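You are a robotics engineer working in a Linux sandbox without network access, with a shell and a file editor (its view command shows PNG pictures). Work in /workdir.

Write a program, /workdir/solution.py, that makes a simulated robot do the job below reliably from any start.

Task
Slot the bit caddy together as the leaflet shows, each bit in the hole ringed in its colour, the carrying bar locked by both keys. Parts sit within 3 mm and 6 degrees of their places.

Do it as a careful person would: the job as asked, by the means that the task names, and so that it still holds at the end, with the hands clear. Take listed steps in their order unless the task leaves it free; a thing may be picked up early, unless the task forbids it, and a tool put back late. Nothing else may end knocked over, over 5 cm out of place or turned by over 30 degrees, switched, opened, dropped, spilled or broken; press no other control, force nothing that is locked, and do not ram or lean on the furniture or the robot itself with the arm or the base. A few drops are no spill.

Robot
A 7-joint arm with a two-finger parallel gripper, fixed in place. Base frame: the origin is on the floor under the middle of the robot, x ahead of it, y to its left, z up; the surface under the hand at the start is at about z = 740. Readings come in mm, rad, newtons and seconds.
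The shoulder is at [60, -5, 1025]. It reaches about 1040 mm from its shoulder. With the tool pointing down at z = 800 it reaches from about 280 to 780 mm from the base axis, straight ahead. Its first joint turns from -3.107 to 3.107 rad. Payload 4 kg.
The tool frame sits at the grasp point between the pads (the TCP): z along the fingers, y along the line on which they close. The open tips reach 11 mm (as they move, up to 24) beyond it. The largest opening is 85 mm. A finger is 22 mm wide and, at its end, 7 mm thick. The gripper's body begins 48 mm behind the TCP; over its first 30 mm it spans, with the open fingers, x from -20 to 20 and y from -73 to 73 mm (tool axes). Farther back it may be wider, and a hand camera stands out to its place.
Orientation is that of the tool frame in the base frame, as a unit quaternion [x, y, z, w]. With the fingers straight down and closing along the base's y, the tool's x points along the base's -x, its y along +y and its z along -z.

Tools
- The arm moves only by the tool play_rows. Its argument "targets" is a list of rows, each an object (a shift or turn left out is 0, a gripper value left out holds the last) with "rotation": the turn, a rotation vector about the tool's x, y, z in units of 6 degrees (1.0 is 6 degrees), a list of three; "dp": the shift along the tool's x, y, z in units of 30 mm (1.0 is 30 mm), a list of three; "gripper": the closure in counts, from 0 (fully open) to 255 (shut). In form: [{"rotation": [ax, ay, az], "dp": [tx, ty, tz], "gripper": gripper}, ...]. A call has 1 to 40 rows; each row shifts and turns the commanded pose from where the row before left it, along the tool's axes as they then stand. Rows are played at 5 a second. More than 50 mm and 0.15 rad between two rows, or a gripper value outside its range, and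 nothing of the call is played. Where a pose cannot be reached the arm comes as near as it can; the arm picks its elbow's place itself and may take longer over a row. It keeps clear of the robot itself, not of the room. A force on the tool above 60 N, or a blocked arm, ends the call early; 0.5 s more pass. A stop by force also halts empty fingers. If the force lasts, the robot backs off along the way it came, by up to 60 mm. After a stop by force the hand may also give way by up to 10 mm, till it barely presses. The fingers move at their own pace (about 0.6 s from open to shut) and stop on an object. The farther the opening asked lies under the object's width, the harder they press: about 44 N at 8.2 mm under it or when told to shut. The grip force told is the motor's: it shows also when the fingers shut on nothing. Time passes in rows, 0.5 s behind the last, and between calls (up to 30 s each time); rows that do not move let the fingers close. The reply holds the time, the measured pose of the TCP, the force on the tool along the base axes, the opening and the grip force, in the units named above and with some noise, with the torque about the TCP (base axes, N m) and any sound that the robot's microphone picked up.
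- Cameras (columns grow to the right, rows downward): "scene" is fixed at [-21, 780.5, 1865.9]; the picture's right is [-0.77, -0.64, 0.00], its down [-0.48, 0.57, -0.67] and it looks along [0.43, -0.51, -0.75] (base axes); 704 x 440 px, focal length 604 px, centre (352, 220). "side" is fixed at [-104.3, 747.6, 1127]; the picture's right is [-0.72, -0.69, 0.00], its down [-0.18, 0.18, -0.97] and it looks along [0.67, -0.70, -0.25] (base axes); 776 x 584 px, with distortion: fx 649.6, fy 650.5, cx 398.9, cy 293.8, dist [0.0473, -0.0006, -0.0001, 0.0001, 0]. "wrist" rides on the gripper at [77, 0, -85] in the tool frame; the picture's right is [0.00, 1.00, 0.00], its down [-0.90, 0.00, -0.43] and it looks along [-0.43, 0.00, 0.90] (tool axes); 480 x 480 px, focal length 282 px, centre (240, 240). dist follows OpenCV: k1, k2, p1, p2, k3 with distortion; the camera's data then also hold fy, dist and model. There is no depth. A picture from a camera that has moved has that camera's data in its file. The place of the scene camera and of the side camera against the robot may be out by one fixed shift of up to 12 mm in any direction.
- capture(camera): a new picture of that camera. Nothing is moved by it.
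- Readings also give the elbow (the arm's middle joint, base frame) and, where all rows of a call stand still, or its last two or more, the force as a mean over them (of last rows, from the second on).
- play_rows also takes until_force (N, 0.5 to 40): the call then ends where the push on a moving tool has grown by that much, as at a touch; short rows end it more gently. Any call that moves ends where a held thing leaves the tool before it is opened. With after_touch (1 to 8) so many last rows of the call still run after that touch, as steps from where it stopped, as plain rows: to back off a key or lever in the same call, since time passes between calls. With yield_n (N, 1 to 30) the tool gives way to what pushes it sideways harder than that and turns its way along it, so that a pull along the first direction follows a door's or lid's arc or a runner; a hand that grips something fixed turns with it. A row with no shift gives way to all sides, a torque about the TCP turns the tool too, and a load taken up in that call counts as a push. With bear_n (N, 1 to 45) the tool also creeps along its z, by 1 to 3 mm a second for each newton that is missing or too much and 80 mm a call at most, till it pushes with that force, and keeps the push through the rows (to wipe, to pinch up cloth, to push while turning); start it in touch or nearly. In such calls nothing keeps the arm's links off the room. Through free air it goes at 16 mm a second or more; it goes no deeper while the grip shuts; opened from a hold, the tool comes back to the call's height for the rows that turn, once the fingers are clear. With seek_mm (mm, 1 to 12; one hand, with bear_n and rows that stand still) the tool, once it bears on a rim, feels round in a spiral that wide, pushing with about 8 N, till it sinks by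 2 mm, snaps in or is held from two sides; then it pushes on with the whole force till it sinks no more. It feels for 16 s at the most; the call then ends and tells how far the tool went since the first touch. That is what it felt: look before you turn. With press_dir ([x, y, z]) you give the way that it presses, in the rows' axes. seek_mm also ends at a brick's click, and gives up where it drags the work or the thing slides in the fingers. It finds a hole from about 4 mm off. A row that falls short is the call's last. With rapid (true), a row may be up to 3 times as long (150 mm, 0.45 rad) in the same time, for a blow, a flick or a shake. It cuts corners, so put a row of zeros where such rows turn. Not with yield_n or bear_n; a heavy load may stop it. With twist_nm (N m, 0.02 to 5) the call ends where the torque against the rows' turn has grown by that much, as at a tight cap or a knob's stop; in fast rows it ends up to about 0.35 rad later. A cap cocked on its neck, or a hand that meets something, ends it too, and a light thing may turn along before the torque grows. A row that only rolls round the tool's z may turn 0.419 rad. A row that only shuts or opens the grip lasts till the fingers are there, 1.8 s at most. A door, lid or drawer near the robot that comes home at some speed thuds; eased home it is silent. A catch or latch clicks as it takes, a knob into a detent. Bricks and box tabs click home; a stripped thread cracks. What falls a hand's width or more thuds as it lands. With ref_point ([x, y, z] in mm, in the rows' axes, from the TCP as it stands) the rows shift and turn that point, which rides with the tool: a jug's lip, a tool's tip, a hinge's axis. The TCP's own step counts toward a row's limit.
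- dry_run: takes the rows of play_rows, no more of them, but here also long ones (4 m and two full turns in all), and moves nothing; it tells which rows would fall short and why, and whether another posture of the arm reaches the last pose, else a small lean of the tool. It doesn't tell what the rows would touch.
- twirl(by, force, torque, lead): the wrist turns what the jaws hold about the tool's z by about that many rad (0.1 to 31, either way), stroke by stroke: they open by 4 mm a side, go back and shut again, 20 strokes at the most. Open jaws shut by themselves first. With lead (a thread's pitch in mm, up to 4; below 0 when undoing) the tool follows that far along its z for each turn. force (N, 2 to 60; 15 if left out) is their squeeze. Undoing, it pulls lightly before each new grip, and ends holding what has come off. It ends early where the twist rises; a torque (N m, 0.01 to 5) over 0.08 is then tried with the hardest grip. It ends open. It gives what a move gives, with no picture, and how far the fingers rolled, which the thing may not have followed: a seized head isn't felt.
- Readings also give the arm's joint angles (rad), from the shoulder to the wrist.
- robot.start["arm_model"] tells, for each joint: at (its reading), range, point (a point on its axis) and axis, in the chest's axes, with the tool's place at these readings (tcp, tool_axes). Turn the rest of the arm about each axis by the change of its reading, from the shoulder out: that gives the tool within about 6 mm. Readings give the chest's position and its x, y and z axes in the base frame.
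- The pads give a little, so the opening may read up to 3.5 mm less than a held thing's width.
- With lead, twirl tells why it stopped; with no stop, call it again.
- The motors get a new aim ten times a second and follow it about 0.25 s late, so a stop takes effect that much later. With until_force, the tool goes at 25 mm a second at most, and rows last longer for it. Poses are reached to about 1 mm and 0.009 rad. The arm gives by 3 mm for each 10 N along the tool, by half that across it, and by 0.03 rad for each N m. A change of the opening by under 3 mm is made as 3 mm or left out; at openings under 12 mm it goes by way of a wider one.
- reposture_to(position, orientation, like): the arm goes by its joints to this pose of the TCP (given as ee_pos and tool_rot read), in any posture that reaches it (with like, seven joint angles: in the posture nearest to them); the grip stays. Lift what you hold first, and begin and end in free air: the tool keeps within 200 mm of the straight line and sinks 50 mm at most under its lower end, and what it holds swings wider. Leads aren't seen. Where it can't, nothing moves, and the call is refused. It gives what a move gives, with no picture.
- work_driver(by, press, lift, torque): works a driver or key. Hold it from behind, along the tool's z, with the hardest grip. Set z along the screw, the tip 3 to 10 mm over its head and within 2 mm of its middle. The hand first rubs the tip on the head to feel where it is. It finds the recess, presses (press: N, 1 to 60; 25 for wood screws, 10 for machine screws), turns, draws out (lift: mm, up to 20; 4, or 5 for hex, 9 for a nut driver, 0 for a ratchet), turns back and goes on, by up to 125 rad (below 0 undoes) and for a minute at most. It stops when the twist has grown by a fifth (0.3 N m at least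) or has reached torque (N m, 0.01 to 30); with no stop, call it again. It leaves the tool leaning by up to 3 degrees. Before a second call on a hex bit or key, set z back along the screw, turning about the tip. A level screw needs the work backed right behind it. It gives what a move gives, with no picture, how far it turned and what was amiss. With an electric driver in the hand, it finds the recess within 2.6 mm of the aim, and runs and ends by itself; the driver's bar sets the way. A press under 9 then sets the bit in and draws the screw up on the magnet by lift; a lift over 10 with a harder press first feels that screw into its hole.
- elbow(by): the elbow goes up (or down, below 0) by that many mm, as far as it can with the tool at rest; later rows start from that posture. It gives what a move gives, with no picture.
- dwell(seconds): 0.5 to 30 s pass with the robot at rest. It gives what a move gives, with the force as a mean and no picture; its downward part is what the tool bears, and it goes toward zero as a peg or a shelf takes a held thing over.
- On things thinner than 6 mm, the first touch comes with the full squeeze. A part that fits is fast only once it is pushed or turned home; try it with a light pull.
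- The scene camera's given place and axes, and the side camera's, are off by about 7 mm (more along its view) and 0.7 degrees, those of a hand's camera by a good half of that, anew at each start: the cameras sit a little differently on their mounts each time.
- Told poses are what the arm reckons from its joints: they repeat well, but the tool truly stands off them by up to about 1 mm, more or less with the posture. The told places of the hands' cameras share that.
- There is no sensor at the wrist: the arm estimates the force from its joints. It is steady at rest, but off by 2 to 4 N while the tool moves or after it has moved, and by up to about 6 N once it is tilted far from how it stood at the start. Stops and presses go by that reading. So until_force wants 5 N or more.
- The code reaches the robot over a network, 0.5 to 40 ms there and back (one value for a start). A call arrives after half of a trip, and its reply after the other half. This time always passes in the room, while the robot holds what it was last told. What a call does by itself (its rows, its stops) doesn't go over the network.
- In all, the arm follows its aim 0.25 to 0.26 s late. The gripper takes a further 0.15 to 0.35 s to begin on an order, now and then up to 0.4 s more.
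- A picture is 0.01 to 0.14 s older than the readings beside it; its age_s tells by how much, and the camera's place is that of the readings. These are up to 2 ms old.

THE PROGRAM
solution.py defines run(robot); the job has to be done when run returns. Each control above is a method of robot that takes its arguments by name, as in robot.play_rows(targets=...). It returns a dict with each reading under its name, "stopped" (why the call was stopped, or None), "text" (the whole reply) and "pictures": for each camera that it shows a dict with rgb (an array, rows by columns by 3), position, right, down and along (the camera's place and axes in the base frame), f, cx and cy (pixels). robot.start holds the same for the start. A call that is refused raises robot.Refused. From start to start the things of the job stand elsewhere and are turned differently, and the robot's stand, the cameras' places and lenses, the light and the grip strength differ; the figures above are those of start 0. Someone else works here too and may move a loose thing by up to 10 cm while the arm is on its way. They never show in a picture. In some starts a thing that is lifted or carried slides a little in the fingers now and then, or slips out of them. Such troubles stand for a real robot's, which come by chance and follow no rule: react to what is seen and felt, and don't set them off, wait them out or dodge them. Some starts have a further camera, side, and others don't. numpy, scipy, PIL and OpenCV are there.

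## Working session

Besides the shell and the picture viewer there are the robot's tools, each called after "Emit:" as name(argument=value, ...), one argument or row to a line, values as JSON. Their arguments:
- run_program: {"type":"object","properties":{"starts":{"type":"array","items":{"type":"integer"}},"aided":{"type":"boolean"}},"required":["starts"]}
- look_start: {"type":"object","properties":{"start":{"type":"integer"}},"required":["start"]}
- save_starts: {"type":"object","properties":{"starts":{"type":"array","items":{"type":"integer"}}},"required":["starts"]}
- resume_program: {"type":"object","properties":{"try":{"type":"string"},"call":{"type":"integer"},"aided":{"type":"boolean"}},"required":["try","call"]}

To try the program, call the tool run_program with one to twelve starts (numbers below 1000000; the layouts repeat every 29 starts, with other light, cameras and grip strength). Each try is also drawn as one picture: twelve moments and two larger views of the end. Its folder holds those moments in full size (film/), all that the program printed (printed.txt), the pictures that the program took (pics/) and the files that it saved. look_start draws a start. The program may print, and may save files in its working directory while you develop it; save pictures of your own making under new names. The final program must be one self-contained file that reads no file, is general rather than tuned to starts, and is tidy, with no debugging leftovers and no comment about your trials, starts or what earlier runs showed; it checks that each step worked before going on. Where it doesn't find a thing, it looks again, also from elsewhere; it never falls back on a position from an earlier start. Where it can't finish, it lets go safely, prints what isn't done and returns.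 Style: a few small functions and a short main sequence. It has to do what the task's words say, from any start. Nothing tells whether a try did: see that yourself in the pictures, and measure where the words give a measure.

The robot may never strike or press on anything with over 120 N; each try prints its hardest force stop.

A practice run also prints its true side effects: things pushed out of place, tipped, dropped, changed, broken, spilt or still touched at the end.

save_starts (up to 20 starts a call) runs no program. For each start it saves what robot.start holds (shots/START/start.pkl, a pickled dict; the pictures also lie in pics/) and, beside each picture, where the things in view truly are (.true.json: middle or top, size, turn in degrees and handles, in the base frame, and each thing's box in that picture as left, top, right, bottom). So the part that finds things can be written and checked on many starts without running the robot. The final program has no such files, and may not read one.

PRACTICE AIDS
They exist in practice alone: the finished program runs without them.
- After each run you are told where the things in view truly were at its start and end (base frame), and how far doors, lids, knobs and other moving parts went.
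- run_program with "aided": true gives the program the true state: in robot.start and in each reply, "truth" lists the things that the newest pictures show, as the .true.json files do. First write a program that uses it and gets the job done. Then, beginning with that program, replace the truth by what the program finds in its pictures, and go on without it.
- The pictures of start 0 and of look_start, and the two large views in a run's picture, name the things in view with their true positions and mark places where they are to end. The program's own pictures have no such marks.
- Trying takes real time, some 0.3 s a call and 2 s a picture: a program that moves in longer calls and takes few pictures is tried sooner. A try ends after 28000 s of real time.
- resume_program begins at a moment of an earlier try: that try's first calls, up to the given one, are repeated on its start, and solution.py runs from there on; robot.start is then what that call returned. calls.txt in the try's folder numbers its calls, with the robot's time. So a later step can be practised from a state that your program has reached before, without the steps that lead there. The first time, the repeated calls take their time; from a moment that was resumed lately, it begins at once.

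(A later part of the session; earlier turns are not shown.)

```bash
cd /workdir; ls; wc -l src/*.py; cat dev/t6.py
```

```text
__pycache__
build.sh
dev
pics
runs
shots
solution.py
src
src_014
src_015
src_016
src_017
src_019
src_020
start0
tab.py
  165 src/00_geometry.py
  131 src/10_kit.py
  105 src/15_parts.py
  407 src/20_view.py
  137 src/30_arm.py
  123 src/35_plan.py
  557 src/40_job.py
 1625 total

# repeated gable insertions with a wrong belief of its pitch in the hand; gentle and firm pecks by turns
NOM=[at(-55,370,MAT),at(-55,425,MAT),at(133,0,MAT,90),at(70,310,MAT,90),at(130,310,MAT,90),at(-55,209,MAT),at(-55,262,MAT),at(-55,315,MAT)]+[None]*8+[at(-133,0,-14,90),at(-105,-250,MAT),at(-105,-320,MAT)]
def take_stock(self):
    STATE['tag'] = 'survey'; self.block.pose = at(30, -310, MAT)
    for p, T in zip(self.parts, NOM):
        if T is not None: p.pose, p.lost, p.rack.pose = T, False, T
Job.take_stock = take_stock
Job.stand_up_bits = lambda self: None
def assemble(self, name):
    if name != 'gable': return
    arm, part = self.arm, self.gables[1]; rng = np.random.default_rng(int(arm.robot.start['pictures']['wrist']['rgb'].sum()))
    seat = None
    for trial, d in enumerate(rng.permutation([0, 0, 0, 0, .8, -.8, 1.4, -1.4, 2, -2, 2.6, -2.6, 1, -1])):
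        if arm.reply['time'] > 520: break
        log('=====', 'gable'); y, z = rng.choice((0, 0, .7, -.7)), rng.choice((0, 0, -3, 2))
        try:
            if seat is None: seat = self.pick(part, part.grips, part.seats)
            self.in_hand = self.gripped = pose((0, y, 12 + z)) @ pose(turn=(0, d, 0)) @ pose(-12 * UP) @ self.in_hand
            left = self.insert(seat, self.plate); log('RESULT', 'sw', f'{d}/{y}/{z}', round(left, 1))
            arm.grip(21); arm.go(seat.pose @ self.grip.hand, step=3); arm.grip(0)
            miss = inv(arm.pose) @ seat.pose @ self.grip.hand
            self.gripped = self.in_hand = pose(miss[:3, 3] * (1, 0, 1), turn_of(miss) * (0, 1, 0)) @ inv(self.grip.hand)
            arm.go(moved(arm.aim, 45 * UP), step=8); arm.go(moved(arm.aim, (10, 20, 0)))
        except Trouble as t:
            log('TROUBLE', t); log('RESULT', 'sw', f'{d}/{y}/{z}', 'X'); self.recover(part); self.find(part); seat = None; part.failures.clear()
            if not part.stands: break
    if self.held: self.put_back()
Job.assemble = assemble
_run = run
def run(robot):
    STATE['tag'] = 'cal'
    try: _run(robot)
    except Exception: log(traceback.format_exc()); print('crash', traceback.format_exc()[-300:])
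```

```bash
cd /workdir; cat src/40_job.py
```

```text
# ---------------------------------------------------------------- the workplace

LOOKOUTS = [(u, v, 300) for i, v in enumerate(range(450, -501, -190)) for u in (-90, 100)[::(-1) ** i]]


def around(place):
    """Four lookouts over a place."""
    return rectangle(50, 60, 270, (np.clip(place[0], -60, 110), place[1]))


class Workplace:
    """What is known of the things on the bench, and the moves and looks that find it out."""

    def __init__(self, robot):
        self.arm, self.parts = Arm(robot), kit_parts()
        self.gables, self.bits, (self.bar, *self.keys) = self.parts[:2], self.parts[8:16], self.parts[16:]
        self.bench, self.plate = Thing('bench', BENCH, at()), Thing('plate', PLATE, at())
        self.block = Thing('block', BLOCK)
        self.woods = [part for part in self.parts if part not in self.bits]
        self.fixtures = [self.bench, self.plate, self.block] + [part.rack for part in self.woods]
        self.held = self.grip = self.origin = None
        self.gripped = self.in_hand = None      # the held part's pose in the hand: as it was taken, and now

    def things(self, but=None):
        return [thing for thing in self.fixtures + self.parts if thing.pose is not None and thing is not but]

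    def host_of(self, seat):
        return min(self.fixtures[1:], key=lambda thing: thing.distance(seat.pose[:3, 3]))

    def free_holes(self, bit):
        feet = [other.pose[:3, 3] for other in self.bits if other is not bit and not other.lost]
        return [hole for hole in apply(self.block.pose, BLOCK_HOLES) if all(norm(hole - foot) > 10 for foot in feet)]

    def look(self):
        if self.held:
            self.held.pose = self.arm.pose @ self.in_hand
        return self.arm.look()

    def clear_route(self, goal, opening):
        """The lowest way to a pose that clears everything, even if the load slides down."""
        arm, things = self.arm, self.things(self.held)
        load = self.held and np.vstack([apply(self.in_hand, self.held.shape.skin) - drop * T[2, :3]
                                        for drop, T in ((0, goal), (25, goal), (25, arm.aim))])
        for height in np.arange(max(arm.aim[2, 3], goal[2, 3]), 400, 15):
            route = arm.route(goal, height)
            way = route[:1] + [T for a, b in zip(route, route[1:]) for T in arm.between(a, b, 15)]
            if all(clearance(things, [arm.drawn_in(T)], width, load) > 10
                   for T in way for width in {arm.width, opening}):
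                break
        return route

    def travel(self, goal, opening=None):
        """Moves to a pose over the things; if a joint comes to its end, starts afresh from the plain posture."""
        arm = self.arm
        for _ in range(2):
            route = self.clear_route(goal, arm.width if opening is None else opening)
            if opening is not None and abs(opening - arm.width) > 15:
                arm.go(route[0])
                arm.grip(opening)
            if arm.go(*route, goal, step=30 if self.held else 42, opening=opening):
                return arm.trim()
            if arm.reply['stopped']:
                break
            self.unwind()
        raise Trouble('the arm was stopped on its way')

    def unwind(self):
        arm = self.arm
        arm.go(arm.route(arm.aim, max(arm.aim[2, 3], 250))[0])
        arm.unwind(np.array([-50, np.clip(arm.aim[1, 3], -300, 300), 330]))

    def find_plate(self):
        """Finds the plate in the scene's picture, then from above it, and makes it the origin."""
        arm = self.arm
        arm.unwind(arm.aim[:3, 3])
        for side in (1, -1, 1, -1):
            for camera in ('scene', 'wrist'):
                score, place = spot_plate(arm.robot.capture(camera=camera)['pictures'][camera], 740 - TABLE)
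                log('plate', camera, score, vec(place))
                if score < .6:
                    break
                arm.rebase(arm.base @ place)
                arm.go(eye_at((0, 0, 320), 0, 15), opening=85)
            else:
                if self.calibrate(side):
                    return
            arm.go(arm.base @ hand_at((400, 250 * side, 1050)), opening=85)
        raise Trouble('the base plate is not to be seen')

    def calibrate(self, side):
        """Measures the plate exactly, by sight and touch, and with it how the camera sits on the hand."""
        arm, views = self.arm, []
        for eye in (eye_at((0, -90, 250), -90, 0), eye_at((0, -60, 270)), eye_at((0, 60, 270)),
                    eye_at((0, 90, 250), 90, 0), eye_at((60, 0, 170), 0, 0)):
            arm.go(eye)
            views.append(arm.look())

        def put(x):
            arm.mount = pose(x[:3], x[3:6])
            self.plate.pose = at(x[6], x[7], top, x[8])
            for view, slack in zip(views, x[9:].reshape(-1, 6)):
                view.camera = view.told @ arm.mount @ pose(slack[:3], slack[3:])

        def matches():
            spread = [6] * 3 + [.6] * 3 + [10, 10, 3] + ([.3] * 3 + [.04] * 3) * len(views)
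            support = adjust(views, self.plate, [], put, spread, (16, 10, 6, 3, 2, 2))
            log('calibration', support, top, vec(arm.mount), vec(self.plate.pose), np.mean(arm.offsets, 0))
            return support > .8

        top = 0
        if not matches():
            return False
        above = self.plate.pose @ hand_at((-55 * side, 0, 45))
        arm.go(above)
        arm.grip(0)
        arm.go(moved(above, -35 * UP), step=2, until_force=7)
        top = arm.pose[2, 3] - reach_of_tips(0)
        arm.go(moved(above, 20 * UP))
        if abs(top) > 6 or not matches():
            return False
        mat = views[1].pixels(apply(self.plate.pose, box((-110, -100, 100, 110), range(-100, 101, 10), (MAT,))))
        arm.white = tones_of(np.median(views[1].colours(mat), axis=0) / BACKDROPS['mat'])
        arm.rebase(self.plate.pose)
        self.plate.pose = at()
        return True

    def survey(self, lookouts):
        views = []
        for place in lookouts:
            self.travel(eye_at(place), 85)
            views.append(self.look())
        return views

    def spot(self, thing, views, lenience=0):
        """Puts a thing where some pictures most likely show it, and tells whether that is sure."""
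        if thing in self.bits:
            space = np.mgrid[-184:300:4, -640:500:4, TABLE + 6:86:4].astype('f4').reshape(3, -1).T
            holes = self.free_holes(thing) + [thing.seats[0].pose[:3, 3]]
            support = spot_bit(views, thing, self.things(thing), space, holes)
            for hole in holes:
                if support and norm(thing.middle - hole - thing.shape.middle) < 5 and thing.pose[2, 2] > .97:
                    thing.pose = pose(hole)
            enough = .55
        else:
            fallen = thing in self.woods and thing.rack.pose is not None
            support, enough = spot_wood(views, thing, self.things(thing), fallen), .8 if fallen else .6
            if thing is self.bar and support and thing.pose[2, 2] < 0:
                thing.pose = thing.pose @ pose(18 * UP, (180, 0, 0))
        thing.lost = support + lenience < enough
        log('  spot', thing.name, round(support, 2), thing.pose is not None and (vec(thing.pose)[:3], thing.pose[:3, 2].round(2), vec(thing.pose)[5]))
        return not thing.lost

    def take_stock(self):
        """Finds the block and the parts, the biggest first."""
        views = self.survey(LOOKOUTS)
        if not self.spot(self.block, views):
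            self.find(self.block)
        for part in sorted(self.parts, key=lambda part: (part in self.bits, -np.ptp(part.shape.corners[:, 0]))):
            self.spot(part, views)
        for part in self.parts:
            if part.lost:
                self.find(part)
        for part in self.woods:
            part.rack.pose = part.pose

    def find(self, thing):
        """Looks again for a thing, by turns around its likeliest place and everywhere from new lookouts."""
        for i, shift in enumerate((None, (30, 60, -30), None, (-30, -60, -30), None)):
            if shift or thing.pose is not None:
                lookouts = np.add(LOOKOUTS, shift) if shift else around(thing.middle)
                if self.spot(thing, self.survey(lookouts), .035 * i):
                    return
        raise Trouble(f'the {thing.name} is not to be seen')

    def measure(self, part, views, scale):
        """Refines a part's pose from close pictures, of which the last must show it clearly."""
        others = self.things(part)
        racked = part in self.woods and norm((part.pose - part.rack.pose)[:3, 3]) < 5 and part.stands
        doubt = part.doubt if racked else np.maximum(part.doubt, (1, 1, 1, 1, 1, 0))
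        support = fit(views, part, others, scale * doubt)
        last = fit(views[-1:], Thing(part.name, part.shape, part.pose), others, .4 * doubt)
        log('  measured', part.name, round(support, 2), round(last, 2), vec(part.pose)[:3], part.pose[:3, 2].round(2))
        lenience = min(.04 * part.failures.total(), .15)
        if support + lenience < (.5 if part in self.bits else .72) or last + lenience < .48:
            raise Trouble(f'the {part.name} is not where it was')

    def inspect(self, part, hand):
        """Measures a part from three sides of the hand's pose for it; returns the pictures."""
        views = []
        for shift in ((0, 40, 0), (-60, 0, 0), (0, -40, 0)):
            for back in range(HOVER + 30, 200, 20):
                goal = backed(hand, back) @ pose(shift)
                if clearance(self.things(), [goal], 85) > 12:
                    break
            self.travel(goal, 85)
            views.append(self.look())
        if part in self.bits and not part.stands:
            near = apply(part.pose, CROWN * UP) + np.mgrid[-18:19:3, -18:19:3, -18:19:3].reshape(3, -1).T
            log('  respot', spot_bit(views, part, self.things(part), near))
            self.measure(part, views, .7)
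        else:
            self.measure(part, views, 2)
        return views

    def sits(self, part, seat, views):
        """Looks for a part in its seat and on the way into it, level or with one end up; tells whether it is in."""
        slope = np.degrees(1 / part.shape.corners[:, 0].max())
        guesses = [(1 - out / 150, moved(seat.pose, -out * seat.way) @ pose(turn=(0, tilt * out * slope, 0)))
                   for tilt in ((0, 1, -1) if slope < 1 and seat.way[2] else (0,))
                   for out in (range(4, 13, 4) if tilt else range(0, 21, 5))]
        spread = (5 if part is self.bar else 1, 1, 1.5, .5, .5, .3)
        support = best_fit(part, guesses, lambda: fit(views, part, self.things(), spread), .85)
        log('  sits', round(support, 2), vec(inv(seat.pose) @ part.pose))
        miss, part.lost = apply(seat.pose, part.shape.middle) - part.middle, support < .65
        if part is self.bar:
            return not part.lost and norm(miss[::2]) < 4.5 and abs(miss[1]) < 20
        return not part.lost and norm(miss) < 4.5 and miss @ seat.way < 2.3


# ---------------------------------------------------------------- the job

class Job(Workplace):
    """Taking parts and putting them in."""

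    def plan(self, part, grips, seats):
        arm, things = self.arm, self.things(part)
        plan = best_plan(arm, things, part, grips, seats)
        if part in self.bits and not part.stands and plan.cost > 9:
            lying = best_plan(arm, things, part, grips, lying_seats(arm, things, part, self.block))
            plan = min(plan, lying, key=lambda plan: plan.cost)
        part.cramped = not plan.grip
        if part.cramped:
            raise Trouble(f'there is no room to take the {part.name}')
        log('  plan', round(plan.cost, 1), 'w', plan.grip.width, vec(plan.grip.hand)[:3], plan.grip.hand[:3, 2].round(2), 'src', arm.split(part.pose @ at(yaw=plan.spin) @ plan.grip.hand).round(), 'dst', arm.split(plan.seat.pose @ plan.grip.hand).round(), plan.seat.depth)
        self.grip = plan.grip
        return plan

    def pick(self, part, grips, seats, lift=32):
        """Looks at a part closely and takes it; returns the seat that it is to go to."""
        arm, plan = self.arm, self.plan(part, grips, seats)
        views = self.inspect(part, part.pose @ at(yaw=plan.spin) @ plan.grip.hand)
        plan = self.plan(part, grips, seats)
        part.pose, grip = part.pose @ at(yaw=plan.spin), plan.grip
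        self.travel(backed(part.pose @ grip.hand, HOVER), grip.opening)
        self.measure(part, views + [self.look()], .7)
        hand = (upright(part.pose) if part.stands and lift else part.pose) @ grip.hand
        if not arm.go(backed(hand, 35), hand, step=5, until_force=8):
            raise Trouble(f'the fingers met something at the {part.name}')
        arm.grip(0)
        if not grip.width - 4.5 < arm.width < grip.width + 1.5:
            raise Trouble(f'the fingers missed the {part.name}')
        miss = inv(arm.pose) @ part.pose @ grip.hand
        self.gripped = self.in_hand = pose(miss[:3, 3] * (1, 0, 1), turn_of(miss) * (0, 1, 0)) @ inv(grip.hand)
        self.held = part
        self.origin = Seat(part.pose, -UP, (24 if part in self.bits else 15) * (part.stands and part is not self.bar))
        arm.go(moved(arm.aim, lift * UP), step=8)
        self.check_hold()
        return plan.seat

    def check_hold(self):
        """Makes sure that a part that has just been lifted is still well between the fingers."""
        if self.origin.depth and self.held.failures.total() < 3:
            self.check_grip(self.look(), 32)
        if self.arm.width < self.grip.width - 5 or self.slid(-UP) > 10:
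            raise Trouble(f'the {self.held.name} slipped')
        self.in_hand = self.gripped

    def slid(self, way):
        """How far the held part seems to have slid that way in the fingers."""
        shift = self.arm.pose @ (self.in_hand - self.gripped) @ np.r_[self.held.shape.middle, 1]
        return max(shift[:3] @ way, 0)

    def check_grip(self, view, most=12, rim=None):
        """Measures how the held part has turned in the fingers or slid, up to so far or down to a rim's height."""
        part, start, hand, play, things = self.held, self.held.pose, self.arm.pose, self.grip.play, self.things()
        frame = at(*apply(hand, 15 * UP), np.degrees(np.arctan2(-hand[0, 1], hand[1, 1])))
        falls = [unit(UP + share * start[:3, :3] @ self.origin.pose[2, :3])
                 for share in ((0, 1, 99) if play is SIDEWAYS else (0,))]
        guesses = [(1, start)] + [(.9, moved(start, -drop * fall)) for drop in range(4, most + 1, 4) for fall in falls]
        if rim is not None:
            guesses = [(1.1, moved(start, (rim - start[2, 3]) * UP)), (1, start)]

        def refine():
            spread = np.multiply(play, (1, 1, 1 if rim is None else .1, 1, 1, 1))
            support = fit([view], part, things, spread, frame, painted=play is SIDEWAYS)
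            return np.sqrt(support * likeness([view], part, things, part.pose[None], 1.2)[0])

        support = best_fit(part, guesses, refine, .75)
        log('  in hand', round(support, 2), vec(inv(frame) @ part.pose @ inv(start) @ frame), rim is not None)
        if support > .5:
            if play is FIRM:
                _, aside, rise = (inv(frame) @ part.pose @ inv(start) @ frame)[:3, 3]
                part.pose = moved(start, frame[:3, :3] @ (0, aside, rise * (abs(rise) > 3.5)))
            self.in_hand = inv(hand) @ part.pose

    def sight(self, place, host, depth=0):
        """Measures the held part and the host of its seat in one picture; returns the goal, which has this place
        in the host, as seen from here. Given the seat's depth, the part may rest on its rim."""
        if self.arm.width < self.grip.width - 5:
            raise Trouble(f'the {self.held.name} slipped out')
        view, seen, goal = self.look(), Thing(host.name, host.shape, host.pose), host.pose @ place
        slides = host is self.bar
        support = fit([view], seen, self.things(host), (.7, 4 if slides else .7, .5, 0, 0, .15), pose(goal[:3, 3]))
        log('  host', round(support, 2), (seen.pose @ place - goal)[:3, 3].round(2))
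        if support > .6:
            goal = seen.pose @ place
            if slides:
                host.pose = seen.pose
        self.check_grip(view, rim=goal[2, 3] + depth if depth else None)
        return goal

    def aim_at(self, goal, tip, way, doubt, misses):
        """The likeliest pose of a seat that is seen at the goal, with some doubt along the pads, after the held part's
        tip has missed it from some poses of the hand (pose, how surely). A bar that lies in a gable swings in that."""
        sway, centre = unit(np.cross(self.arm.pose[:3, 1], way)), apply(goal, tip)
        grid = np.array(list(product(np.arange(-6, 6.1, .2), np.arange(-4, 4.1, .2))))
        offsets = grid @ [sway, np.cross(way, sway)]
        belief = 1 / (1 + (norm(grid / (doubt, .65), axis=1)) ** 2) ** 2
        for hand, surety in misses:
            distance = norm(np.cross(centre + offsets - apply(hand @ self.in_hand, tip), way), axis=1)
            belief *= 1 - surety * np.exp(-(distance / .65) ** 4)
        offset, hinge = offsets[belief.argmax()], np.inf if self.origin.way[2] else 224
        return pose(centre + offset, np.degrees(np.cross(way, offset)) / hinge) @ moved(goal, -centre)

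    def swing_in(self, goal):
        """Dips a corner of a gable's tenon into its slot, draws it against the slot's end and rights it there."""
        arm, side, low = self.arm, -np.sign(goal[0, 0]), 15 - self.slid(-UP)

        def hand(ahead, height, tilt):
            corner = pose((side * (30 + ahead), 0, height), (0, side * tilt, 0))
            return goal @ corner @ at(-30 * side) @ inv(self.in_hand)

        arm.go(hand(-6, 26, 8), step=3, until_force=15)
        arm.go(hand(-6, low, 8), step=1.5, until_force=9)
        low += (arm.aim - hand(-6, low, 8))[2, 3]
        arm.go(hand(5, low, 8), hand(3, low, 0), step=2, until_force=25)

    def enter(self, seat, host):
        """Feels the held part into the opening of its seat, peck by peck; returns the seat's pose as it was found."""
        arm, way, depth = self.arm, seat.way, seat.depth
        forward, place = way @ seat.pose[:3, :3], inv(host.pose) @ seat.pose
        tip = forward * (self.held.shape.corners @ forward).max()
        gently = self.grip.play in (SIDEWAYS, BALANCED) or host is self.bar
        swings = self.held in self.gables and host is self.plate
        seen, doubt, misses = self.sight(place, host), .15 if swings else .6 + self.grip.play[4] / 5, []

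        def way_left():
            return (apply(seen, tip) - apply(arm.pose @ self.in_hand, tip)) @ way

        for peck in range(24 if gently else 12):
            trial = self.aim_at(seen, tip, way, doubt, [(host.pose @ hand, surety) for hand, surety in misses])
            hand = trial @ inv(self.in_hand)
            if hand[:3, 2] @ (seat.pose @ self.grip.hand)[:3, 2] < .94 or hand[2, 2] > 0:
                raise Trouble(f'the {self.held.name} has turned in the fingers')
            arm.go(moved(hand, -way * max(way_left() + 3 * (peck > 0), depth + 3)), step=10)
            arm.trim()
            if swings:
                self.swing_in(trial)
            arm.go(moved(hand, (10 + self.slid(way) - depth) * way),
                   step=1.2 if gently else 2, until_force=7 if gently else 12)
            early = way_left() + self.slid(way) - depth
            if early < -6:
                log('  pecks', peck + 1)
                return trial
            if early > 12 and peck:
                self.in_hand = inv(arm.pose) @ moved(arm.pose @ self.in_hand, (way_left() - depth) * way)
                raise Trouble(f'the {self.held.name} has slid in the fingers')
            misses.append((inv(host.pose) @ hand, .3))
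            if peck in (0, 4, 11, 18) or host is self.bar:
                seen = self.sight(place, host, depth * -way[2])
            misses.append((inv(host.pose) @ arm.pose, .9))
        raise Trouble(f'the {self.held.name} does not go in')

    def slide_to(self, goal, force, step):
        """Moves the held part to a pose, unless something pushes back twice."""
        for _ in range(2):
            if self.arm.go(goal @ inv(self.in_hand), step=step, until_force=force):
                break

    def approach(self, seat):
        """Brings the held part before a seat, farther from it if it touches there; returns the hand's pose."""
        hover = moved(seat.pose @ inv(self.in_hand), -(seat.depth + seat.lead) * seat.way)
        if self.origin.way[2]:
            self.travel(moved(seat.swerve @ hover, 15 * UP))
        if not self.arm.go(seat.swerve @ hover, hover, step=4, until_force=15):
            hover = moved(hover, -14 * seat.way)
            self.arm.go(seat.swerve @ hover, hover, step=4, until_force=15)
        return hover

    def insert(self, seat, host):
        """Brings the held part to a seat and pushes it home; returns how much of its way seems to be left."""
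        arm, way, hover = self.arm, seat.way, self.approach(seat)
        try:
            goal = self.enter(seat, host) if seat.depth else self.sight(inv(host.pose) @ seat.pose, host)
        except Trouble:
            arm.go(moved(arm.aim, (hover - arm.aim)[:3, 3] @ way * way), hover, step=8)
            raise
        if not way[2]:
            self.slide_to(goal, 10, 5)
        elif seat.depth:
            arm.go(moved(goal @ inv(self.in_hand), (4 + self.slid(way)) * way), step=3, until_force=12)
        else:
            self.slide_to(moved(goal, 1.5 * way), 8, 2)
        log('  left', round((goal - arm.pose @ self.in_hand)[:3, 3] @ way, 1))
        return (goal - arm.pose @ self.in_hand)[:3, 3] @ way

    def let_go(self):
        arm = self.arm
        self.held.pose, self.held = arm.pose @ self.in_hand, None
        arm.grip(self.grip.opening)
        arm.go(backed(arm.aim, HOVER), step=15)

    def pat(self, part, seat):
        """Pushes a part that has been let go the rest of its way down with the shut fingertips."""
        hand = seat.pose @ self.grip.hand
        gap = apply(seat.pose, part.shape.corners)[:, 2].max() - apply(hand, hand_shape(0).corners)[:, 2].min()
        self.travel(moved(hand, (gap + 30) * UP), 0)
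        self.arm.go(moved(hand, (gap - 3) * UP), step=3, until_force=15)
        self.arm.go(moved(hand, (gap + 30) * UP), step=10)

    def put_back(self):
        """Returns the held part to where it was taken from, and lowers it till it rests."""
        arm, self.gripped = self.arm, self.in_hand
        if norm((arm.pose @ self.in_hand - self.origin.pose)[:3, 3]) > self.origin.depth:
            with suppress(Trouble):
                self.insert(self.origin, self.host_of(self.origin))
        if self.origin.way[2] and arm.width > self.grip.width - 5:
            arm.go(moved(arm.aim, -70 * UP), step=3, until_force=7)
        self.let_go()

    def recover(self, part):
        """Gets the hand empty and clear after a mishap; the part has to be found anew."""
        arm = self.arm
        if self.held and arm.width > self.grip.width - 5:
            self.put_back()
        else:
            if self.held:
                part.pose = arm.pose @ self.in_hand
            self.held = None
            arm.grip(arm.width + 8)
            arm.go(backed(arm.aim, HOVER), step=15)
        part.lost = True
        part.failures[self.grip and self.grip.hand.tobytes()] += 1

    def confirm(self, part, seat, left):
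        """Lets go and checks that the part sits in the caddy; in any doubt, pats it down and looks from all sides."""
        self.let_go()
        part.home = seat.way[2] and abs(left) < 2.5 and self.sits(part, seat, [self.look()])
        if not part.home:
            if seat.way[2]:
                self.pat(part, seat)
            part.home = self.sits(part, seat, self.survey(around(seat.pose[:3, 3])))
        if not part.home:
            print(f'The {part.name} does not sit yet.')
        else:
            part.pose = moved(seat.pose, (part.pose - seat.pose)[:3, 3] * (1, 1, 0) * (part is self.bar))

    def stand_up(self, part):
        """Stands a lying part in its rack or a free hole of the block, or else puts it where that will be easier."""
        if part in self.bits:
            loose = [bit.middle for bit in self.bits if bit is not part and not bit.lost and not bit.stands]
            grips = side_grips(part) + part.grips
            seats = [Seat(pose(hole), -UP, 24, sum(max(100 - norm(hole - place), 0) for place in loose) / 25)
                     for hole in self.free_holes(part)]
        else:
            grips = fallen_grips(part)
            seats = rack_seats(self.arm, self.things(part), part, grips)
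        seat = self.pick(part, grips, seats)
        self.insert(seat, self.host_of(seat))
        self.let_go()
        part.laid += not seat.depth
        part.lost = not self.sits(part, seat, [self.look()])

    def slot(self, part):
        """Takes a board or a standing bit to its place in the caddy."""
        seat = self.pick(part, part.grips, part.seats)
        self.confirm(part, seat, self.insert(seat, self.plate))

    @property
    def threaded(self):
        return abs(self.bar.middle[0]) < 8 and abs(self.bar.middle[2] - WINDOW - 9) < 12

    def thread(self, bar):
        """Pushes the bar through one gable till it balances there or, taken between the gables, through the other."""
        if not self.threaded:
            seat = self.pick(bar, bar.grips, bar.seats)
            self.insert(seat, self.gables[int(seat.way[1] < 0)])
            return self.let_go()
        way = np.array([0, -np.sign(bar.middle[1]), 0])
        seat = self.pick(bar, bar_grips(80), [Seat(at(0, 0, WINDOW, 90), way, 37.5)], lift=0)
        self.origin = Seat(moved(seat.pose, (0, bar.middle[1], 0)), way, 0)
        self.slide_to(self.origin.pose, 10, 2)
        self.confirm(bar, seat, self.insert(seat, self.gables[int(way[1] > 0)]))

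    def lock(self, key):
        """Puts a key through the bar; the first, at the end that stands out more, draws the bar to the middle."""
        arm, bar, first = self.arm, self.bar, next((other for other in self.keys if other.home), key)
        if key is not first:
            bar.pose = moved(bar.pose, (0, -bar.middle[1], 0))
        goal = key_seat(np.copysign(1, bar.middle[1] if key is first else -first.middle[1]))
        seat = self.pick(key, key.grips, [goal._replace(pose=moved(goal.pose, bar.middle * (1, 1, 0)))])
        left = self.insert(seat, bar)
        excess = (arm.pose @ self.in_hand - goal.pose)[1, 3]
        if key is first and excess * np.sign(goal.pose[1, 3]) > 0:
            arm.go(moved(arm.pose, 2 * UP))
            arm.go(moved(arm.aim, (0, -excess - .7 * np.sign(excess), 0)), step=1, until_force=10)
        bar.pose = moved(bar.pose, (0, -bar.middle[1], 0))
        self.confirm(key, seat._replace(pose=moved(seat.pose, (0, (goal.pose - seat.pose)[1, 3], 0))), left)

    def advance(self, part):
        """One try at a part's next move."""
        log('=====', part.name)
        move = self.thread if part is self.bar else self.lock if part in self.keys else self.slot
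        if (part.cramped or not part.stands) and not (part is self.bar and self.threaded):
            move = self.stand_up
        try:
            if self.arm.reply['joint angles'][5] < .2:
                self.unwind()
            move(part)
        except (Trouble, self.arm.robot.Refused) as trouble:
            print(f'Trying again: {trouble}.')
            log('TROUBLE', trouble)
            self.recover(part)

    def persist(self, parts, done, rounds):
        """Works on some parts until done(part) holds; one that resists waits till the others are out of its way."""
        for _, part, _ in product(range(rounds), parts, range(3)):
            if not done(part):
                self.advance(part)
            if part.lost:
                self.find(part)

    def stand_up_bits(self):
        """Stands the loose bits in the block, the uppermost first, before the caddy is in the way."""
        self.persist(sorted(self.bits, key=lambda bit: -bit.middle[2]), lambda bit: bit.stands, 2)

    def assemble(self, name):
        parts = [part for part in self.parts if part.name == name]
        self.persist(parts, lambda part: part.home, 4)
        if not all(part.home for part in parts):
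            raise Trouble(f'the {name} could not be put in')


def run(robot):
    job = Job(robot)
    try:
        job.find_plate()
        job.take_stock()
        job.stand_up_bits()
        for name in dict.fromkeys(part.name for part in job.parts):
            job.assemble(name)
        print('The caddy is complete.')
    except (Trouble, robot.Refused) as trouble:
        print(f'Stopped: {trouble}. Not in place:', ', '.join(part.name for part in job.parts if not part.home))
    job.arm.go(moved(job.arm.aim, 60 * UP))
```

Emit:
run_program(
  starts=[370,364,369,301,314],
  aided=true,
)

```text
start 370: the program ran to its end; ended at 442 s after 253 calls; force stops 0; side effects: none; picture: runs/022_start370/film.png
truly, at the start (base frame, mm): gable end middle [495.0, 510.0, 826.0], turned 0.0 degrees; long side rail middle [620.0, 395.0, 772.0], turned -90.0 degrees; gable end middle [495.0, 455.0, 826.0], turned 0.0 degrees; long side rail middle [680.0, 395.0, 772.0], turned -90.0 degrees; tenoned rail middle [683.0, 85.0, 782.0], turned -90.0 degrees; cross divider middle [495.0, 400.0, 772.0], turned 0.0 degrees; cross divider middle [495.0, 347.0, 772.0], turned 0.0 degrees; cross divider middle [495.0, 294.0, 772.0], turned 0.0 degrees; white boring bit middle [615.0, -194.0, 795.0], turned -90.0 degrees; yellow boring bit middle [545.0, -256.0, 795.0], turned -90.0 degrees; orange boring bit middle [615.0, -318.0, 795.0], turned -90.0 degrees; red boring bit middle [545.0, -132.0, 795.0], turned -90.0 degrees; green boring bit middle [531.0, -458.0, 748.0], turned -121.0 degrees; blue boring bit middle [682.0, -150.0, 761.0], turned -19.0 degrees; purple boring bit middle [545.0, -194.0, 795.0], turned -90.0 degrees; black boring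 bit middle [731.0, -274.0, 756.0], turned -142.0 degrees
truly, at the end (base frame, mm): gable end middle [494.0, 510.0, 826.0], turned 0.0 degrees; long side rail middle [620.0, 395.0, 772.0], turned -90.0 degrees; gable end middle [495.0, 455.0, 826.0], turned 0.0 degrees; long side rail middle [680.0, 395.0, 772.0], turned -90.0 degrees; tenoned rail middle [683.0, 85.0, 782.0], turned -90.0 degrees; cross divider middle [495.0, 400.0, 772.0], turned 0.0 degrees; cross divider middle [495.0, 347.0, 772.0], turned 0.0 degrees; cross divider middle [495.0, 294.0, 772.0], turned 0.0 degrees; white boring bit middle [615.0, -194.0, 795.0], turned -90.0 degrees; yellow boring bit middle [545.0, -256.0, 795.0], turned -90.0 degrees; orange boring bit middle [615.0, -318.0, 795.0], turned -90.0 degrees; red boring bit middle [545.0, -132.0, 795.0], turned -90.0 degrees; green boring bit middle [531.0, -458.0, 748.0], turned -121.0 degrees; blue boring bit middle [683.0, -150.0, 761.0], turned -19.0 degrees; purple boring bit middle [545.0, -194.0, 795.0], turned -90.0 degrees; black boring bit middle [731.0, -272.0, 752.0], turned -133.0 degrees
The caddy is complete.

start 364: the program ran to its end; ended at 452 s after 259 calls; force stops 0; side effects: none; picture: runs/022_start364/film.png
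truly, at the start (base frame, mm): gable end middle [495.0, 460.0, 826.0], turned 0.0 degrees; long side rail middle [620.0, 345.0, 772.0], turned -90.0 degrees; gable end middle [495.0, 405.0, 826.0], turned 0.0 degrees; long side rail middle [680.0, 345.0, 772.0], turned -90.0 degrees; tenoned rail middle [683.0, 35.0, 782.0], turned -90.0 degrees; cross divider middle [495.0, 350.0, 772.0], turned 0.0 degrees; cross divider middle [495.0, 297.0, 772.0], turned 0.0 degrees; cross divider middle [495.0, 244.0, 772.0], turned 0.0 degrees; white boring bit middle [615.0, -244.0, 795.0], turned -90.0 degrees; yellow boring bit middle [545.0, -306.0, 795.0], turned -90.0 degrees; orange boring bit middle [615.0, -368.0, 795.0], turned -90.0 degrees; red boring bit middle [545.0, -182.0, 795.0], turned -90.0 degrees; green boring bit middle [545.0, -408.0, 760.0], turned 77.0 degrees; blue boring bit middle [691.0, -182.0, 759.0], turned -90.0 degrees; purple boring bit middle [545.0, -244.0, 795.0], turned -90.0 degrees; black boring bit middle [707.0, -374.0, 757.0], turned -69.0 degrees
truly, at the end (base frame, mm): gable end middle [496.0, 460.0, 826.0], turned 0.0 degrees; long side rail middle [620.0, 345.0, 772.0], turned -90.0 degrees; gable end middle [495.0, 405.0, 826.0], turned 0.0 degrees; long side rail middle [680.0, 345.0, 772.0], turned -90.0 degrees; tenoned rail middle [683.0, 35.0, 782.0], turned -90.0 degrees; cross divider middle [495.0, 350.0, 772.0], turned 0.0 degrees; cross divider middle [495.0, 297.0, 772.0], turned 0.0 degrees; cross divider middle [495.0, 244.0, 772.0], turned 0.0 degrees; white boring bit middle [615.0, -244.0, 795.0], turned -90.0 degrees; yellow boring bit middle [545.0, -306.0, 795.0], turned -90.0 degrees; orange boring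 bit middle [615.0, -368.0, 795.0], turned -90.0 degrees; red boring bit middle [545.0, -182.0, 795.0], turned -90.0 degrees; green boring bit middle [546.0, -408.0, 760.0], turned 77.0 degrees; blue boring bit middle [691.0, -183.0, 759.0], turned -90.0 degrees; purple boring bit middle [545.0, -244.0, 795.0], turned -90.0 degrees; black boring bit middle [707.0, -374.0, 757.0], turned -69.0 degrees
The caddy is complete.

start 369: the program ran to its end; ended at 519 s after 297 calls; force stops 0; side effects: none; picture: runs/022_start369/film.png
truly, at the start (base frame, mm): gable end middle [545.0, 460.0, 826.0], turned 0.0 degrees; long side rail middle [670.0, 345.0, 772.0], turned -90.0 degrees; gable end middle [545.0, 405.0, 826.0], turned 0.0 degrees; long side rail middle [730.0, 345.0, 772.0], turned -90.0 degrees; tenoned rail middle [733.0, 35.0, 782.0], turned -90.0 degrees; cross divider middle [545.0, 350.0, 772.0], turned 0.0 degrees; cross divider middle [545.0, 297.0, 772.0], turned 0.0 degrees; cross divider middle [545.0, 244.0, 772.0], turned 0.0 degrees; white boring bit middle [665.0, -244.0, 795.0], turned -90.0 degrees; yellow boring bit middle [595.0, -306.0, 795.0], turned -90.0 degrees; orange boring bit middle [665.0, -368.0, 795.0], turned -90.0 degrees; red boring bit middle [595.0, -182.0, 795.0], turned -90.0 degrees; green boring bit middle [567.0, -414.0, 758.0], turned -149.0 degrees; blue boring bit middle [678.0, -93.0, 779.0], turned 20.0 degrees; purple boring bit middle [569.0, -231.0, 778.0], turned 143.0 degrees; black boring bit middle [665.0, -306.0, 795.0], turned -90.0 degrees
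truly, at the end (base frame, mm): gable end middle [544.0, 460.0, 826.0], turned 0.0 degrees; long side rail middle [670.0, 345.0, 772.0], turned -90.0 degrees; gable end middle [545.0, 405.0, 826.0], turned 0.0 degrees; long side rail middle [730.0, 345.0, 772.0], turned -90.0 degrees; tenoned rail middle [733.0, 35.0, 782.0], turned -90.0 degrees; cross divider middle [545.0, 350.0, 772.0], turned 0.0 degrees; cross divider middle [545.0, 297.0, 772.0], turned 0.0 degrees; cross divider middle [545.0, 244.0, 772.0], turned 0.0 degrees; white boring bit middle [665.0, -244.0, 795.0], turned -90.0 degrees; yellow boring bit middle [595.0, -306.0, 795.0], turned -90.0 degrees; orange boring bit middle [665.0, -368.0, 795.0], turned -90.0 degrees; red boring bit middle [595.0, -182.0, 795.0], turned -90.0 degrees; green boring bit middle [567.0, -414.0, 758.0], turned -149.0 degrees; blue boring bit middle [679.0, -91.0, 779.0], turned 11.0 degrees; purple boring bit middle [567.0, -231.0, 776.0], turned 142.0 degrees; black boring bit middle [665.0, -306.0, 795.0], turned -90.0 degrees
The caddy is complete.

start 301: the program ran to its end; ended at 546 s after 286 calls; force stops 0; side effects: none; picture: runs/022_start301/film.png
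truly, at the start (base frame, mm): gable end middle [495.0, 410.0, 826.0], turned 0.0 degrees; long side rail middle [620.0, 295.0, 772.0], turned -90.0 degrees; gable end middle [495.0, 355.0, 826.0], turned 0.0 degrees; long side rail middle [680.0, 295.0, 772.0], turned -90.0 degrees; tenoned rail middle [683.0, -15.0, 782.0], turned -90.0 degrees; cross divider middle [495.0, 300.0, 772.0], turned 0.0 degrees; cross divider middle [495.0, 247.0, 772.0], turned 0.0 degrees; cross divider middle [495.0, 194.0, 772.0], turned 0.0 degrees; white boring bit middle [615.0, -294.0, 795.0], turned -90.0 degrees; yellow boring bit middle [545.0, -356.0, 795.0], turned -90.0 degrees; orange boring bit middle [615.0, -418.0, 795.0], turned -90.0 degrees; red boring bit middle [545.0, -232.0, 795.0], turned -90.0 degrees; green boring bit middle [568.0, -461.0, 760.0], turned 81.0 degrees; blue boring bit middle [615.0, -232.0, 795.0], turned -90.0 degrees; purple boring bit middle [488.0, -257.0, 762.0], turned 21.0 degrees; black boring bit middle [615.0, -356.0, 795.0], turned -90.0 degrees
truly, at the end (base frame, mm): gable end middle [481.0, 410.0, 826.0], turned 0.0 degrees; long side rail middle [620.0, 295.0, 772.0], turned -90.0 degrees; gable end middle [495.0, 355.0, 826.0], turned 0.0 degrees; long side rail middle [680.0, 295.0, 772.0], turned -90.0 degrees; tenoned rail middle [683.0, -15.0, 782.0], turned -90.0 degrees; cross divider middle [495.0, 300.0, 772.0], turned 0.0 degrees; cross divider middle [495.0, 247.0, 772.0], turned 0.0 degrees; cross divider middle [495.0, 194.0, 772.0], turned 0.0 degrees; white boring bit middle [615.0, -294.0, 795.0], turned -90.0 degrees; yellow boring bit middle [545.0, -356.0, 795.0], turned -90.0 degrees; orange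 boring bit middle [615.0, -418.0, 795.0], turned -90.0 degrees; red boring bit middle [545.0, -232.0, 795.0], turned -90.0 degrees; green boring bit middle [569.0, -461.0, 760.0], turned 81.0 degrees; blue boring bit middle [615.0, -232.0, 795.0], turned -90.0 degrees; purple boring bit middle [488.0, -257.0, 762.0], turned 21.0 degrees; black boring bit middle [615.0, -356.0, 795.0], turned -90.0 degrees
The caddy is complete.

start 314: the program ran to its end; ended at 550 s after 291 calls; force stops 0; side effects: none; picture: runs/022_start314/film.png
truly, at the start (base frame, mm): gable end middle [495.0, 560.0, 826.0], turned 0.0 degrees; long side rail middle [620.0, 445.0, 772.0], turned -90.0 degrees; gable end middle [495.0, 505.0, 826.0], turned 0.0 degrees; long side rail middle [680.0, 445.0, 772.0], turned -90.0 degrees; tenoned rail middle [683.0, 135.0, 782.0], turned -90.0 degrees; cross divider middle [495.0, 450.0, 772.0], turned 0.0 degrees; cross divider middle [495.0, 397.0, 772.0], turned 0.0 degrees; cross divider middle [495.0, 344.0, 772.0], turned 0.0 degrees; white boring bit middle [615.0, -144.0, 795.0], turned -90.0 degrees; yellow boring bit middle [545.0, -206.0, 795.0], turned -90.0 degrees; orange boring bit middle [615.0, -268.0, 795.0], turned -90.0 degrees; red boring bit middle [545.0, -82.0, 795.0], turned -90.0 degrees; green boring bit middle [577.0, -305.0, 760.0], turned -86.0 degrees; blue boring bit middle [652.0, -61.0, 761.0], turned -155.0 degrees; purple boring bit middle [502.0, -130.0, 762.0], turned 2.0 degrees; black boring bit middle [615.0, -206.0, 795.0], turned -90.0 degrees
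truly, at the end (base frame, mm): gable end middle [497.0, 561.0, 826.0], turned 0.0 degrees; long side rail middle [620.0, 445.0, 772.0], turned -90.0 degrees; gable end middle [495.0, 505.0, 826.0], turned 0.0 degrees; long side rail middle [680.0, 445.0, 772.0], turned -90.0 degrees; tenoned rail middle [683.0, 135.0, 782.0], turned -90.0 degrees; cross divider middle [495.0, 450.0, 772.0], turned 0.0 degrees; cross divider middle [495.0, 397.0, 772.0], turned 0.0 degrees; cross divider middle [495.0, 344.0, 772.0], turned 0.0 degrees; white boring bit middle [615.0, -144.0, 795.0], turned -90.0 degrees; yellow boring bit middle [545.0, -206.0, 795.0], turned -90.0 degrees; orange boring bit middle [615.0, -268.0, 795.0], turned -90.0 degrees; red boring bit middle [545.0, -82.0, 795.0], turned -90.0 degrees; green boring bit middle [577.0, -305.0, 760.0], turned -86.0 degrees; blue boring bit middle [653.0, -61.0, 761.0], turned -155.0 degrees; purple boring bit middle [502.0, -130.0, 762.0], turned 2.0 degrees; black boring bit middle [615.0, -206.0, 795.0], turned -90.0 degrees
The caddy is complete.
```

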